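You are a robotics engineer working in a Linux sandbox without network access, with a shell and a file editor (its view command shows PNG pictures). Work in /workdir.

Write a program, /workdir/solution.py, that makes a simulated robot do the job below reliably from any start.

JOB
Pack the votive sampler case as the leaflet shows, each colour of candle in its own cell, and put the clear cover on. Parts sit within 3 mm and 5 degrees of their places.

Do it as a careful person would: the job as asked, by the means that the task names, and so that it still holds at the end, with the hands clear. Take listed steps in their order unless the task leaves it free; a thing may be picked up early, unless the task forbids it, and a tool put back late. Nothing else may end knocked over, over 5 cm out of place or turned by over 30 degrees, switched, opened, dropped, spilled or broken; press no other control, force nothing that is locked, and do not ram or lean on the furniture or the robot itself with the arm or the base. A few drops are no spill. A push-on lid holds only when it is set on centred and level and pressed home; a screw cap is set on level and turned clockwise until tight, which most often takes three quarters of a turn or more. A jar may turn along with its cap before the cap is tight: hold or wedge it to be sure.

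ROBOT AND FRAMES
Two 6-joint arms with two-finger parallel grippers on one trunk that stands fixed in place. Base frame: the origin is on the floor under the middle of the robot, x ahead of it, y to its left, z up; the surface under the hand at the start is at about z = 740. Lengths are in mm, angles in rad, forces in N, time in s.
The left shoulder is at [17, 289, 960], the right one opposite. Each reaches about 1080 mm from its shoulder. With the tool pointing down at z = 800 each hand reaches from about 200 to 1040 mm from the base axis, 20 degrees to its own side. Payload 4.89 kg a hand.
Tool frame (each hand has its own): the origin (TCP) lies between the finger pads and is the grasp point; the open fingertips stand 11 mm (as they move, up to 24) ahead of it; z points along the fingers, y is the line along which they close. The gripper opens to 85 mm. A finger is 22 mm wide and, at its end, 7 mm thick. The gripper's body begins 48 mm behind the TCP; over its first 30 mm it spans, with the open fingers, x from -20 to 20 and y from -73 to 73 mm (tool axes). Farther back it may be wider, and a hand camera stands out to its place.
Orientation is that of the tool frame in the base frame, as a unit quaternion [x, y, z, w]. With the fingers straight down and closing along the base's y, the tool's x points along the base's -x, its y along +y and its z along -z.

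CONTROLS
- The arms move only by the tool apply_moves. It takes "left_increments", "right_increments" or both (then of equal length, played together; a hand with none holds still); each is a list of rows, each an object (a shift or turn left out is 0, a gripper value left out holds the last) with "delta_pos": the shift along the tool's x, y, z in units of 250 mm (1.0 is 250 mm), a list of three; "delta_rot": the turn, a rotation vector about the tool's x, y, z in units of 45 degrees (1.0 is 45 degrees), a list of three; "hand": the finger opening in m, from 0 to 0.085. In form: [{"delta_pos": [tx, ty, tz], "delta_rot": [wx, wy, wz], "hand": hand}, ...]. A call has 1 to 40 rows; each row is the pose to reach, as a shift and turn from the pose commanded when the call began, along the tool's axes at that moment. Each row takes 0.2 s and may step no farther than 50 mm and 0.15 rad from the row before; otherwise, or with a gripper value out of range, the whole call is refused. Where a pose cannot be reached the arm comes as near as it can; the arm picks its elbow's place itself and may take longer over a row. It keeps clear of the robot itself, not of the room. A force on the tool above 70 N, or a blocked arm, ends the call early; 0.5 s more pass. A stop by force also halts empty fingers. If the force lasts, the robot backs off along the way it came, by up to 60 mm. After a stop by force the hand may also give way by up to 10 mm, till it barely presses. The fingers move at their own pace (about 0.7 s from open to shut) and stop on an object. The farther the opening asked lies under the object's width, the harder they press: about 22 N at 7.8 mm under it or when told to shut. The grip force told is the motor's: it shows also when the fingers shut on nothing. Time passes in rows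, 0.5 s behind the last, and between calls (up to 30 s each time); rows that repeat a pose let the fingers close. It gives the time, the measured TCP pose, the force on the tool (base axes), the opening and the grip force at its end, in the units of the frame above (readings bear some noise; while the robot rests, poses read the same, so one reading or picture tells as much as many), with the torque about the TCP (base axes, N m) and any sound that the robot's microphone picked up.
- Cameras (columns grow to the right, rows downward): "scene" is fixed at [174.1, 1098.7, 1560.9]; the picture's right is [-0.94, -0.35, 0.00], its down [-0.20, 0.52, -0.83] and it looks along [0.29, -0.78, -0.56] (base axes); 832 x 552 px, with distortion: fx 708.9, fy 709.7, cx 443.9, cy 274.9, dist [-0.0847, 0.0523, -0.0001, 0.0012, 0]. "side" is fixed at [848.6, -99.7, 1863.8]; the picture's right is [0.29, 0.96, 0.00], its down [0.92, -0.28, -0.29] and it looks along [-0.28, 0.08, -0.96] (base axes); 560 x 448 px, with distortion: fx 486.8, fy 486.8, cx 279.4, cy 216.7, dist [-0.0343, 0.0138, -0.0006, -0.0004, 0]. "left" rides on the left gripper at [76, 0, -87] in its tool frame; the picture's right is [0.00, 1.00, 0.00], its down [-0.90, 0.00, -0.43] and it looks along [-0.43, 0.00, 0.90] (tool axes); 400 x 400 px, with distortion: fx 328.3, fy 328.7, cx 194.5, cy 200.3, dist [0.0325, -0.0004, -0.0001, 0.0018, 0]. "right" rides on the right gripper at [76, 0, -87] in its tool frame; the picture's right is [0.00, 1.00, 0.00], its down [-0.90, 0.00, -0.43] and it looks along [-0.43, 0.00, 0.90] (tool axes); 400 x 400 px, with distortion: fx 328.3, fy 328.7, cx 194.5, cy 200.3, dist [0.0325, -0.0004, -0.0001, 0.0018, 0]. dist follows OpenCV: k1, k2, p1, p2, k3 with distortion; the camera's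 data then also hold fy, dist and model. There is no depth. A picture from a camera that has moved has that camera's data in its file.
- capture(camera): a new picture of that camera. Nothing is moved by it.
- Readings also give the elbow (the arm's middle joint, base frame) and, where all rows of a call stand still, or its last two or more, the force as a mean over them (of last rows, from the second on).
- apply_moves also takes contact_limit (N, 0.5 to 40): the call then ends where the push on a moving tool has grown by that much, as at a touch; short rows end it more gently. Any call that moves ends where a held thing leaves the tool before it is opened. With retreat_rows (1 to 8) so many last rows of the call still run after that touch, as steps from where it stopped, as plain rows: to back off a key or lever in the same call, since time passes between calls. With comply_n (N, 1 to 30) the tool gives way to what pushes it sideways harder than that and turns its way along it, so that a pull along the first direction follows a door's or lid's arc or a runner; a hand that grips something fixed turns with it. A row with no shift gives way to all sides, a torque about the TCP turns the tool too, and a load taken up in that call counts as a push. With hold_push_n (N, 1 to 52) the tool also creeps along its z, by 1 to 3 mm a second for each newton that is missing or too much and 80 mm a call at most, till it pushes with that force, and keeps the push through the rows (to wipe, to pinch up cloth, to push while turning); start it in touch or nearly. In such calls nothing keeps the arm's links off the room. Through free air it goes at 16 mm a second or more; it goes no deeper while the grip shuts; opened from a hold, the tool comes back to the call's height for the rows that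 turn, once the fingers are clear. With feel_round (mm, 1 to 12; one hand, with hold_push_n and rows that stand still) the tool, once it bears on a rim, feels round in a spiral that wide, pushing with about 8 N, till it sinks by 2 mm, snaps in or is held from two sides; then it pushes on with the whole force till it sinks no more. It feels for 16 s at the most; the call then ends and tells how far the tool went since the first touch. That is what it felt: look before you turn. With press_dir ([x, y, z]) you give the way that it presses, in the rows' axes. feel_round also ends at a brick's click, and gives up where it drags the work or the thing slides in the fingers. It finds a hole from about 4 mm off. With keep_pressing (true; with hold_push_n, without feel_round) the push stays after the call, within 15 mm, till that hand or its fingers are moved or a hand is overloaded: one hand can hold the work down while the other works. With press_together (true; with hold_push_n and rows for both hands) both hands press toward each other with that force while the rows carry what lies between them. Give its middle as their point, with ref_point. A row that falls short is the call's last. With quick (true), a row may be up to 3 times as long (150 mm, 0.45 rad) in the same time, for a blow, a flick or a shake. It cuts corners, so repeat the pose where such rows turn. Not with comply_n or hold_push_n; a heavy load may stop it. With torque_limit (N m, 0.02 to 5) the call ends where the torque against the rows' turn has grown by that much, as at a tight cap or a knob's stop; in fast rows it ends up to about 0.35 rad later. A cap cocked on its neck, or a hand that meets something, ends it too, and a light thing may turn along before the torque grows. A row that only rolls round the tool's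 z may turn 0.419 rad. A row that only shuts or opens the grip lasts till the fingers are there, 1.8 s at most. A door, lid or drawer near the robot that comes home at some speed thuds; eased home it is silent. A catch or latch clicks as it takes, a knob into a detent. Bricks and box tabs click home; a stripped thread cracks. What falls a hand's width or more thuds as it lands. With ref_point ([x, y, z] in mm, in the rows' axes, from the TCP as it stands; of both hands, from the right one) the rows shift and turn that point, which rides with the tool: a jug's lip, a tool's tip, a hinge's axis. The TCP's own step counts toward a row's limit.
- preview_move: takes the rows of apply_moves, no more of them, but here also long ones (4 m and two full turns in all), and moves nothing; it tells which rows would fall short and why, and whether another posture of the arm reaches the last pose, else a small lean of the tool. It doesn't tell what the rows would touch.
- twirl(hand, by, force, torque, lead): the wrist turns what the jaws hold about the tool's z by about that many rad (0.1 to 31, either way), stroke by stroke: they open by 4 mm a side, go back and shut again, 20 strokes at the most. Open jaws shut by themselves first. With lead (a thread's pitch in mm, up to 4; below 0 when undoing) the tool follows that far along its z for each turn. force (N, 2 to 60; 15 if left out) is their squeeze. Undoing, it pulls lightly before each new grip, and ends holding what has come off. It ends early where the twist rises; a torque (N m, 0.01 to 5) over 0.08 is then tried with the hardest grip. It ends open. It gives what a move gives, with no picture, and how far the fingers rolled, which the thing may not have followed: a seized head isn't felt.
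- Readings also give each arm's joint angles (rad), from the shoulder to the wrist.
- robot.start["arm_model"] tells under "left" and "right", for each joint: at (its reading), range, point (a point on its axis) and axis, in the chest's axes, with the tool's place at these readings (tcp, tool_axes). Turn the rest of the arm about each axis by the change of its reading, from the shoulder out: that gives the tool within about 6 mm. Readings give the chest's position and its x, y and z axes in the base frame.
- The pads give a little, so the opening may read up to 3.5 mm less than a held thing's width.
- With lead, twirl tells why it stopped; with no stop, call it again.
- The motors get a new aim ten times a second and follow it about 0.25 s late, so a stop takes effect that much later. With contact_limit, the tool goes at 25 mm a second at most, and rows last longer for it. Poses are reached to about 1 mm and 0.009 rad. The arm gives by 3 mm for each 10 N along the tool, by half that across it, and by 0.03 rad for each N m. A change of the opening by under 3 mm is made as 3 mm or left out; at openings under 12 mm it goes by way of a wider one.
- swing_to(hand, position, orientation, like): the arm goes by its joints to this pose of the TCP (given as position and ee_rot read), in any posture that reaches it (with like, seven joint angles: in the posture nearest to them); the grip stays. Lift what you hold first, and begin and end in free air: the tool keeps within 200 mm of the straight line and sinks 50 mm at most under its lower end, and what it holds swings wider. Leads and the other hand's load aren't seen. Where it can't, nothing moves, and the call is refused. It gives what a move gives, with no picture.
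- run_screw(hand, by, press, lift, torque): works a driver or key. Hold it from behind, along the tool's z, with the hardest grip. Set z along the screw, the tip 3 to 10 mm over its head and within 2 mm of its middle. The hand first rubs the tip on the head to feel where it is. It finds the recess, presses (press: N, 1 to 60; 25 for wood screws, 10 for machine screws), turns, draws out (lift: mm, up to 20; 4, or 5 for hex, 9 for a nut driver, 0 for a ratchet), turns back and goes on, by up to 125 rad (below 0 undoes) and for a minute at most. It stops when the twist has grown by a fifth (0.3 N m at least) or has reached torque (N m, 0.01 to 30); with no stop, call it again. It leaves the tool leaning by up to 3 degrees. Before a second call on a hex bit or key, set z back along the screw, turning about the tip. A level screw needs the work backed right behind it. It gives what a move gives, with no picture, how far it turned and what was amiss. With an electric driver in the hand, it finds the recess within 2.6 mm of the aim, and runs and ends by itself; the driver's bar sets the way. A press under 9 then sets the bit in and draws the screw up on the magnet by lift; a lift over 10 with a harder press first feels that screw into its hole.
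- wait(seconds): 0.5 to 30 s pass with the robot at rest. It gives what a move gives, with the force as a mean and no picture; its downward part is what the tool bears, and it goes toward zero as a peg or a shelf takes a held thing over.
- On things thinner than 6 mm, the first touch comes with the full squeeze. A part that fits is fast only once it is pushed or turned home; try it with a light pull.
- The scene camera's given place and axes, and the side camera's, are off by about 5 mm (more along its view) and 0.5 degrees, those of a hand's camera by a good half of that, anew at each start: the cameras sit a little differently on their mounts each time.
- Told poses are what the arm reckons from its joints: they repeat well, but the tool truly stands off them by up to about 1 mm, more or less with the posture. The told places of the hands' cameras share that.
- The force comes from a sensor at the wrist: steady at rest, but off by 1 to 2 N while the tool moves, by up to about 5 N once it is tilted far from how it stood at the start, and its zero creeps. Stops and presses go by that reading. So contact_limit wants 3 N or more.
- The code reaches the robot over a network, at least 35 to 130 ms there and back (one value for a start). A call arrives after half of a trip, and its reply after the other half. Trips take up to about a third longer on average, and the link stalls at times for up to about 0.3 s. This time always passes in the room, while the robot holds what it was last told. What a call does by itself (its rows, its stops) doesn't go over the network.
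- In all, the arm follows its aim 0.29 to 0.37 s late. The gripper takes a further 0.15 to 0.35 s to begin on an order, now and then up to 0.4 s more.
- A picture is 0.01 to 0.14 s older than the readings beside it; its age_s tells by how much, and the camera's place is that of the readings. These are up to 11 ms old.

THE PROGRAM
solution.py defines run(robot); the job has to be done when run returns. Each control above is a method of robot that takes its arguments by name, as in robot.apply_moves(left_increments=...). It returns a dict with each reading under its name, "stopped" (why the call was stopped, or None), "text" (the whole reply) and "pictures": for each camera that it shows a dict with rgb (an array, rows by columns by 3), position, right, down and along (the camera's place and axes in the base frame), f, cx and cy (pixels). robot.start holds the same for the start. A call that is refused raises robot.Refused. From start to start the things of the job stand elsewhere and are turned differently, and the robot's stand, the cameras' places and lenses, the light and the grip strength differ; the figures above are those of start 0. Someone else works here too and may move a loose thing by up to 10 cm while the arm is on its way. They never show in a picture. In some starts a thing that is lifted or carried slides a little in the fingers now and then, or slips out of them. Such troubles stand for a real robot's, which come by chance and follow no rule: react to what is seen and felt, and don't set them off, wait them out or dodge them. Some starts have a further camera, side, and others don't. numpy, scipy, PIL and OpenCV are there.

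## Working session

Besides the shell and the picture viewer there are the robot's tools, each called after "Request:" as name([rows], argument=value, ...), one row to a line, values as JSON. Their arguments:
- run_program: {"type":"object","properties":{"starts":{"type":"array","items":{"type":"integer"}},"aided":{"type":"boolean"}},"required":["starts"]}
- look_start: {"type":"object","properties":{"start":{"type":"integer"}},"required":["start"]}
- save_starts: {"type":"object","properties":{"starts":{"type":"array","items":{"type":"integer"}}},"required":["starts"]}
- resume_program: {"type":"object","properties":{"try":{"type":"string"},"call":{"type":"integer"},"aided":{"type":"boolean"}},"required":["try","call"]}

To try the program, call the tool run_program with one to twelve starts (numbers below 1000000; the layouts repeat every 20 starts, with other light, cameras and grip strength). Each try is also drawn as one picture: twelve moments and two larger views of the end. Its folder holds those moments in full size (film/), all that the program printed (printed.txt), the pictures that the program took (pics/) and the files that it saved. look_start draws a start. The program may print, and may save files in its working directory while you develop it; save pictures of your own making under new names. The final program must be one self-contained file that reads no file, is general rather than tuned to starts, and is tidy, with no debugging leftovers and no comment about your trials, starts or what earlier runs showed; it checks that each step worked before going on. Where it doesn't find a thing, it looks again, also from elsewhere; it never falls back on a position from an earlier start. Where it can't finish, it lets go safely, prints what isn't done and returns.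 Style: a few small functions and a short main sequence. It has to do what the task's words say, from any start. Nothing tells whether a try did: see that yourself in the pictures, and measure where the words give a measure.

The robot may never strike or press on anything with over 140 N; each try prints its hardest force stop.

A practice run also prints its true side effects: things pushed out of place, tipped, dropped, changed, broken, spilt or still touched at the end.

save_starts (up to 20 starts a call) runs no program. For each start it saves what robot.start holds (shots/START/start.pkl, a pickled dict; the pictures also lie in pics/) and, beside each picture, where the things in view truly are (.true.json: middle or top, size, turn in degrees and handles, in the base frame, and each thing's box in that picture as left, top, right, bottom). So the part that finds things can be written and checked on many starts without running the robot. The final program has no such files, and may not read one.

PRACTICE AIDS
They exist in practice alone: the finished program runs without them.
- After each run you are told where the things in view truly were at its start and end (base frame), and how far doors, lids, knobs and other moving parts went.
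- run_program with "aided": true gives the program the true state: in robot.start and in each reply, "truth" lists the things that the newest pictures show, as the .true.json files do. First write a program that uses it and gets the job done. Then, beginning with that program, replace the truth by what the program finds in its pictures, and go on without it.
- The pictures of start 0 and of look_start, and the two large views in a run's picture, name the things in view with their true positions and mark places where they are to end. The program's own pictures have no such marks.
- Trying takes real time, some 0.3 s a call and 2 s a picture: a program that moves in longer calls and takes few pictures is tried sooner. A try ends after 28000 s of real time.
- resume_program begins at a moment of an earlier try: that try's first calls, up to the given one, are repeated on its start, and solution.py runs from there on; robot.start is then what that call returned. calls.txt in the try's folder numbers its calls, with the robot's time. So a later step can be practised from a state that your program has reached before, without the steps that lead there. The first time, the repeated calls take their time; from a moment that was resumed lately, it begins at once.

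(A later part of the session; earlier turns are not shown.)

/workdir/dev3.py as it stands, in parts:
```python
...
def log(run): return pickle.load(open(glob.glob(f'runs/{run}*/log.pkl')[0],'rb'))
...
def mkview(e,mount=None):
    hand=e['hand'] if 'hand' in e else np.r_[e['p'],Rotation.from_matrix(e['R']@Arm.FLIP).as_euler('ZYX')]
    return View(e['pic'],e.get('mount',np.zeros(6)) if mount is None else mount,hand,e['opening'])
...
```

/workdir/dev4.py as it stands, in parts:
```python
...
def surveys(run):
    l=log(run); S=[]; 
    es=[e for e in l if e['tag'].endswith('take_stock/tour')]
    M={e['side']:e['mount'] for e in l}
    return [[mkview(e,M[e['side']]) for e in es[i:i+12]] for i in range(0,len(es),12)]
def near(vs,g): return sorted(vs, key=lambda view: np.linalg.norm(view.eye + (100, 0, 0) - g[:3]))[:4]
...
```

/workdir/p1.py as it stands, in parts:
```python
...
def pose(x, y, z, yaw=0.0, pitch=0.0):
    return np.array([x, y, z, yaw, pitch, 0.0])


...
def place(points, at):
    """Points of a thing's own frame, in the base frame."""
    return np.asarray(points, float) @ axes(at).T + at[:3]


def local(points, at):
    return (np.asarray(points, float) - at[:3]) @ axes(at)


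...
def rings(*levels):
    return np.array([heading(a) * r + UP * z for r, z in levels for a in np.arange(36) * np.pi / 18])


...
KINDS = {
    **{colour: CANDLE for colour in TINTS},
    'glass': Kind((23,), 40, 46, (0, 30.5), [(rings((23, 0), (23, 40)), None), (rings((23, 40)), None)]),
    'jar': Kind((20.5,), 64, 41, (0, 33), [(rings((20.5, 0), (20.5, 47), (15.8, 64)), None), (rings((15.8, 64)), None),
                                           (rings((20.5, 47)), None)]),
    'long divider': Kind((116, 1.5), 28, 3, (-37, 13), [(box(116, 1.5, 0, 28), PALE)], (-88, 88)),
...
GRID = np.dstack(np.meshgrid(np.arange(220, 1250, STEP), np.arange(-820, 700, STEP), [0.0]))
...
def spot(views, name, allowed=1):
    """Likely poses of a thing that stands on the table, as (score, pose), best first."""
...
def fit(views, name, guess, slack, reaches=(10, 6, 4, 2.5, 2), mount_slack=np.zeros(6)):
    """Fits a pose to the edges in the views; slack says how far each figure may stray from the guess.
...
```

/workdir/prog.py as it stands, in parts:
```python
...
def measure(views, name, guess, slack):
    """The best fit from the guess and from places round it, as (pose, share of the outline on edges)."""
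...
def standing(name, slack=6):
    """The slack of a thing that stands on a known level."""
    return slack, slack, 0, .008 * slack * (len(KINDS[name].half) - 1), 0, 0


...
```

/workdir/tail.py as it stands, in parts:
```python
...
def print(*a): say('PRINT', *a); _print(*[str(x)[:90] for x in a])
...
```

View /workdir/v/a.png

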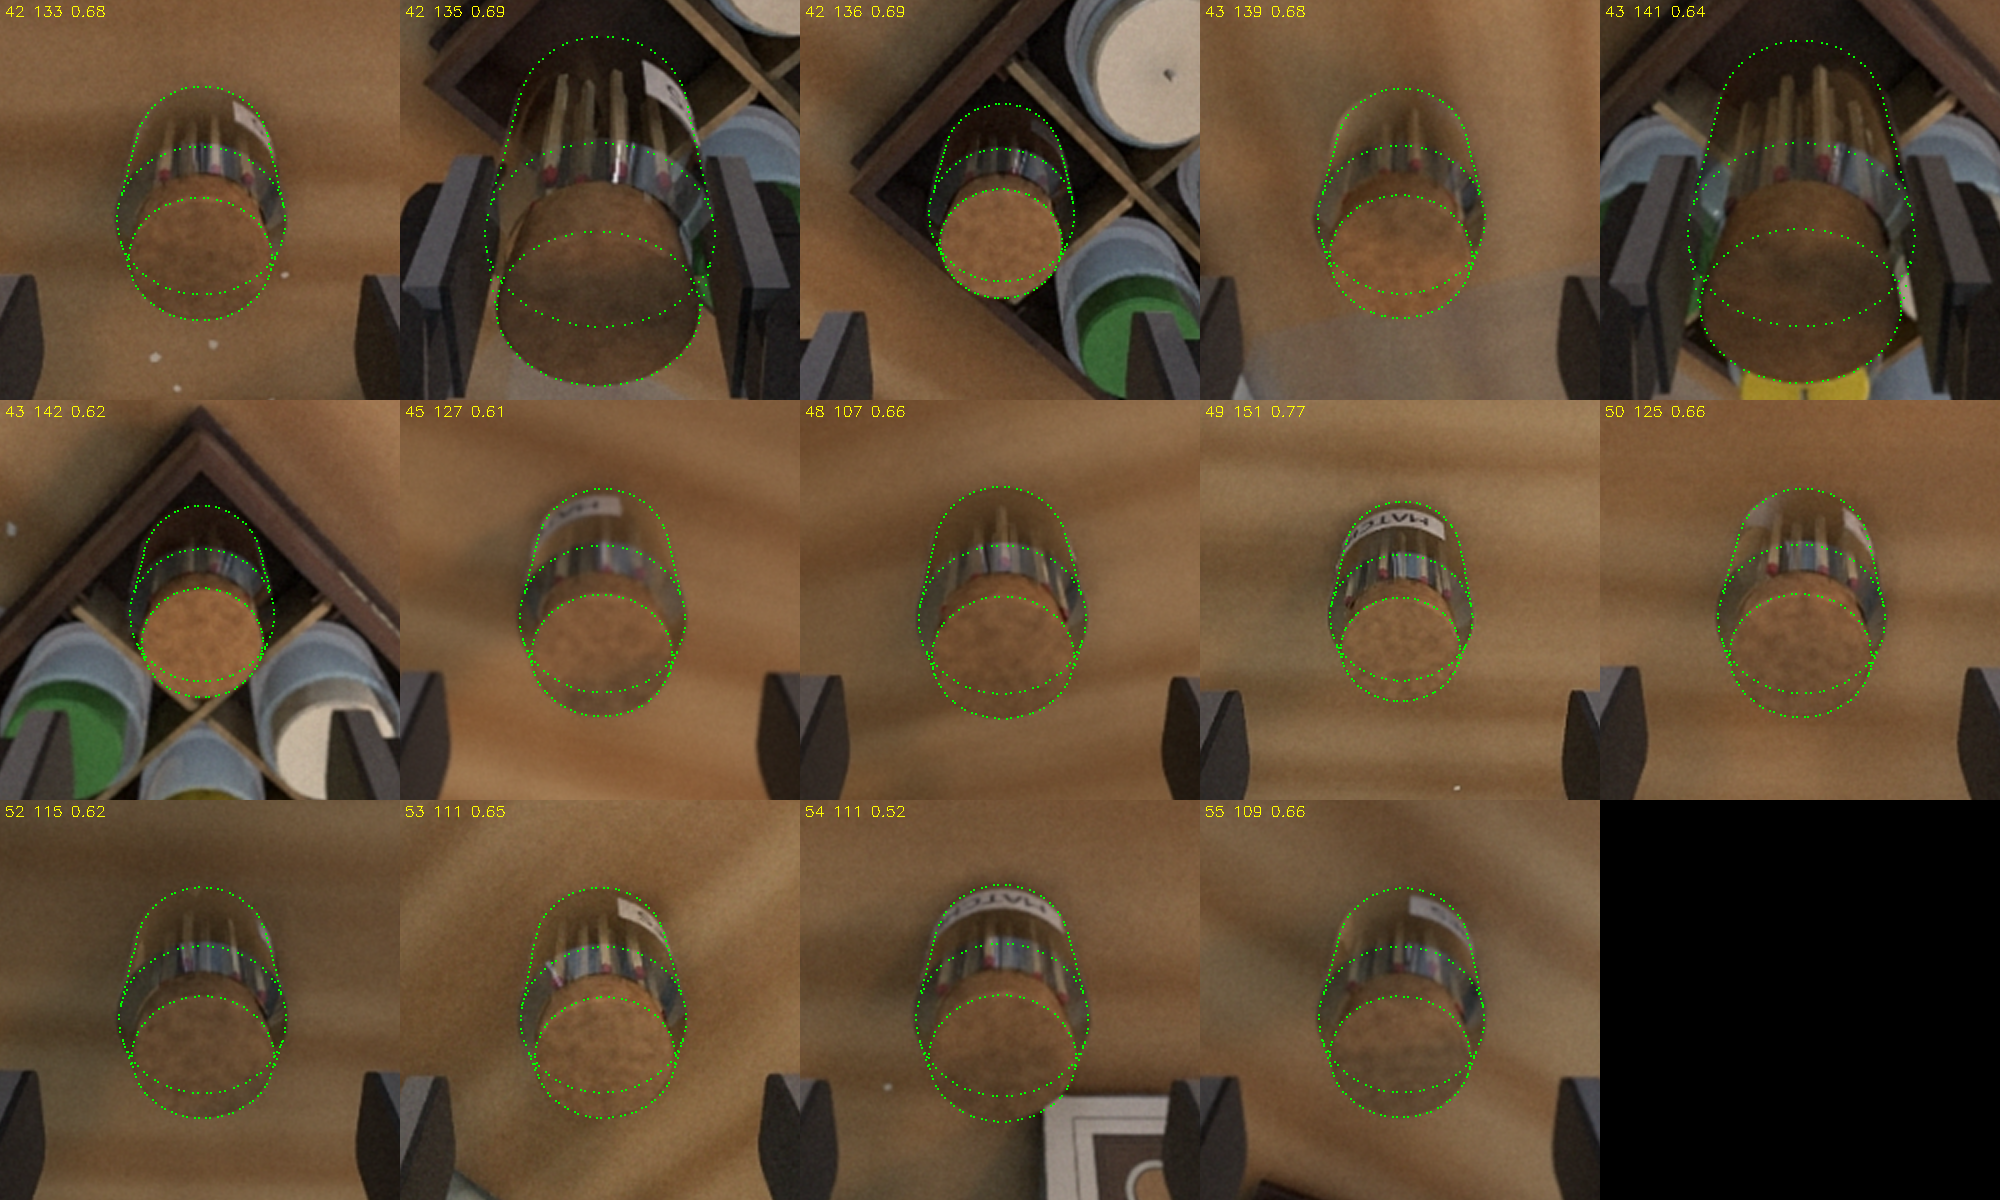

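```bash
cd /workdir && cat > t_x.py <<'E'
from dev4 import *
data=[]
for d in sorted(glob.glob('runs/013*')+glob.glob('runs/012*')):
    l=log(d[5:]); es=[e for e in l if e['fits'] and e['fits'][0]['name']=='jar' and not e['load'] and e['fits'][0]['q']>.3]
    data.append([(mkview(e),e['fits'][0]['at']) for e in es])
W=rings((20.5, 0), (20.5, 47), (15.8, 64))
for lab,o in [('now',KINDS['jar'].outlines)]+[('cork %s %s'%(r,z),[(W,None),(rings((20.5,47),(15.8,64)),None),(rings((r,z),(15.8,64)),None)]) for r,z in ((15,53),(15.8,53),(15.8,55),(15,55),(15.8,57),(16.5,55),(14.5,53))]+[('top',[(W,None),(rings((20.5,47),(15.8,64)),None),(rings((15.8,64)),None)])]:
    KINDS['jar']=KINDS['jar']._replace(outlines=o); qs=[];ds=[]
    for run in data:
        r=[measure([v],'jar',at+pose(1.5,-1,0),standing('jar',4)) for v,at in run]; qs+=[q for _,q in r]
        if len(r)>1: ds.append(np.linalg.norm((r[0][0]-r[1][0])[:2]))
    print(lab,np.sort(qs)[:4],np.mean(qs).round(2),np.sort(ds)[-4:],np.median(ds).round(2))
vs=surveys('013_start50')[-1]
for s,g in spot(vs,'cover',GRID[...,0]>640)[:2]:
    print(s,g,fit(near(vs,g),'cover',g,standing('cover',4),(5,3,2))[:2])
    a,q,_=fit(near(vs,g),'cover',g,(15,15,10,.1,.2,.2),(8,5,3,2,2)); print(a[:3],np.degrees(a[3:]),q)
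    l=log('013_start50'); b,q,_=fit([mkview(l[n]) for n in (143,144,157,158)],'cover',a,(8,8,8,.1,.1,.1)); print(b[:3],np.degrees(b[3:]),q)
    for n in (157,158): a,q,_=fit([mkview(l[n])],'cover',a,(6,6,3,.05,.05,.05)); print(n,a[:3],np.degrees(a[3:]),q, local(place((0,0,82),a),b))
E
OMP_NUM_THREADS=1 python3 t_x.py
```

```text
now [0.33 0.55 0.57 0.57] 0.66 [ 0.63  0.83  1.04 72.48] 0.43
cork 15 53 [0.37 0.57 0.59 0.62] 0.7 [ 0.72  0.78  1.17 69.21] 0.44
cork 15.8 53 [0.36 0.56 0.58 0.58] 0.68 [ 0.89  0.95  1.34 69.38] 0.43
cork 15.8 55 [0.34 0.55 0.59 0.6 ] 0.69 [ 0.71  0.75  1.22 69.39] 0.53
cork 15 55 [0.37 0.57 0.57 0.61] 0.68 [ 0.81  0.91  1.31 72.32] 0.44
cork 15.8 57 [0.37 0.56 0.57 0.57] 0.68 [ 0.8   0.81  1.29 72.48] 0.44
cork 16.5 55 [0.36 0.55 0.55 0.58] 0.68 [ 0.86  0.89  1.24 72.38] 0.45
cork 14.5 53 [0.34 0.57 0.57 0.61] 0.69 [ 0.8   0.89  1.31 63.59] 0.44
top [0.34 0.57 0.62 0.62] 0.71 [ 0.69  0.73  1.22 72.5 ] 0.42
0.5266559 [709.    -7.   740.     1.32   0.     0.  ] (array([708.02,  -8.4 , 740.  ,   1.31,   0.  ,   0.  ]), np.float64(0.23214285714285715))
[689.91  -4.68 755.47] [76.41  1.86  9.01] 0.9838709677419355
[688.     6.46 756.26] [76.92 -5.88 11.76] 0.881578947368421
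157 [694.97  -0.84 753.62] [77.38 -1.47  6.41] 0.8653846153846154 [ 0.57 -1.11 81.11]
158 [686.9    0.91 755.47] [77.02 -1.3  11.54] 0.9047619047619048 [ 0.75  0.03 81.58]
0.5201584 [ 988.   -328.    740.      3.06    0.      0.  ] (array([ 987.46, -322.52,  740.  ,    3.03,    0.  ,    0.  ]), np.float64(0.35))
[ 996.04 -324.6   754.34] [173.96  10.82   1.38] 0.45
[ 996.04 -324.6   754.34] [173.96  10.82   1.38] 0.0
157 [ 996.04 -324.6   754.34] [173.96  10.82   1.38] 0.0 [-0. -0. 82.]
158 [ 996.04 -324.6   754.34] [173.96  10.82   1.38] 0.0 [-0. -0. 82.]
```

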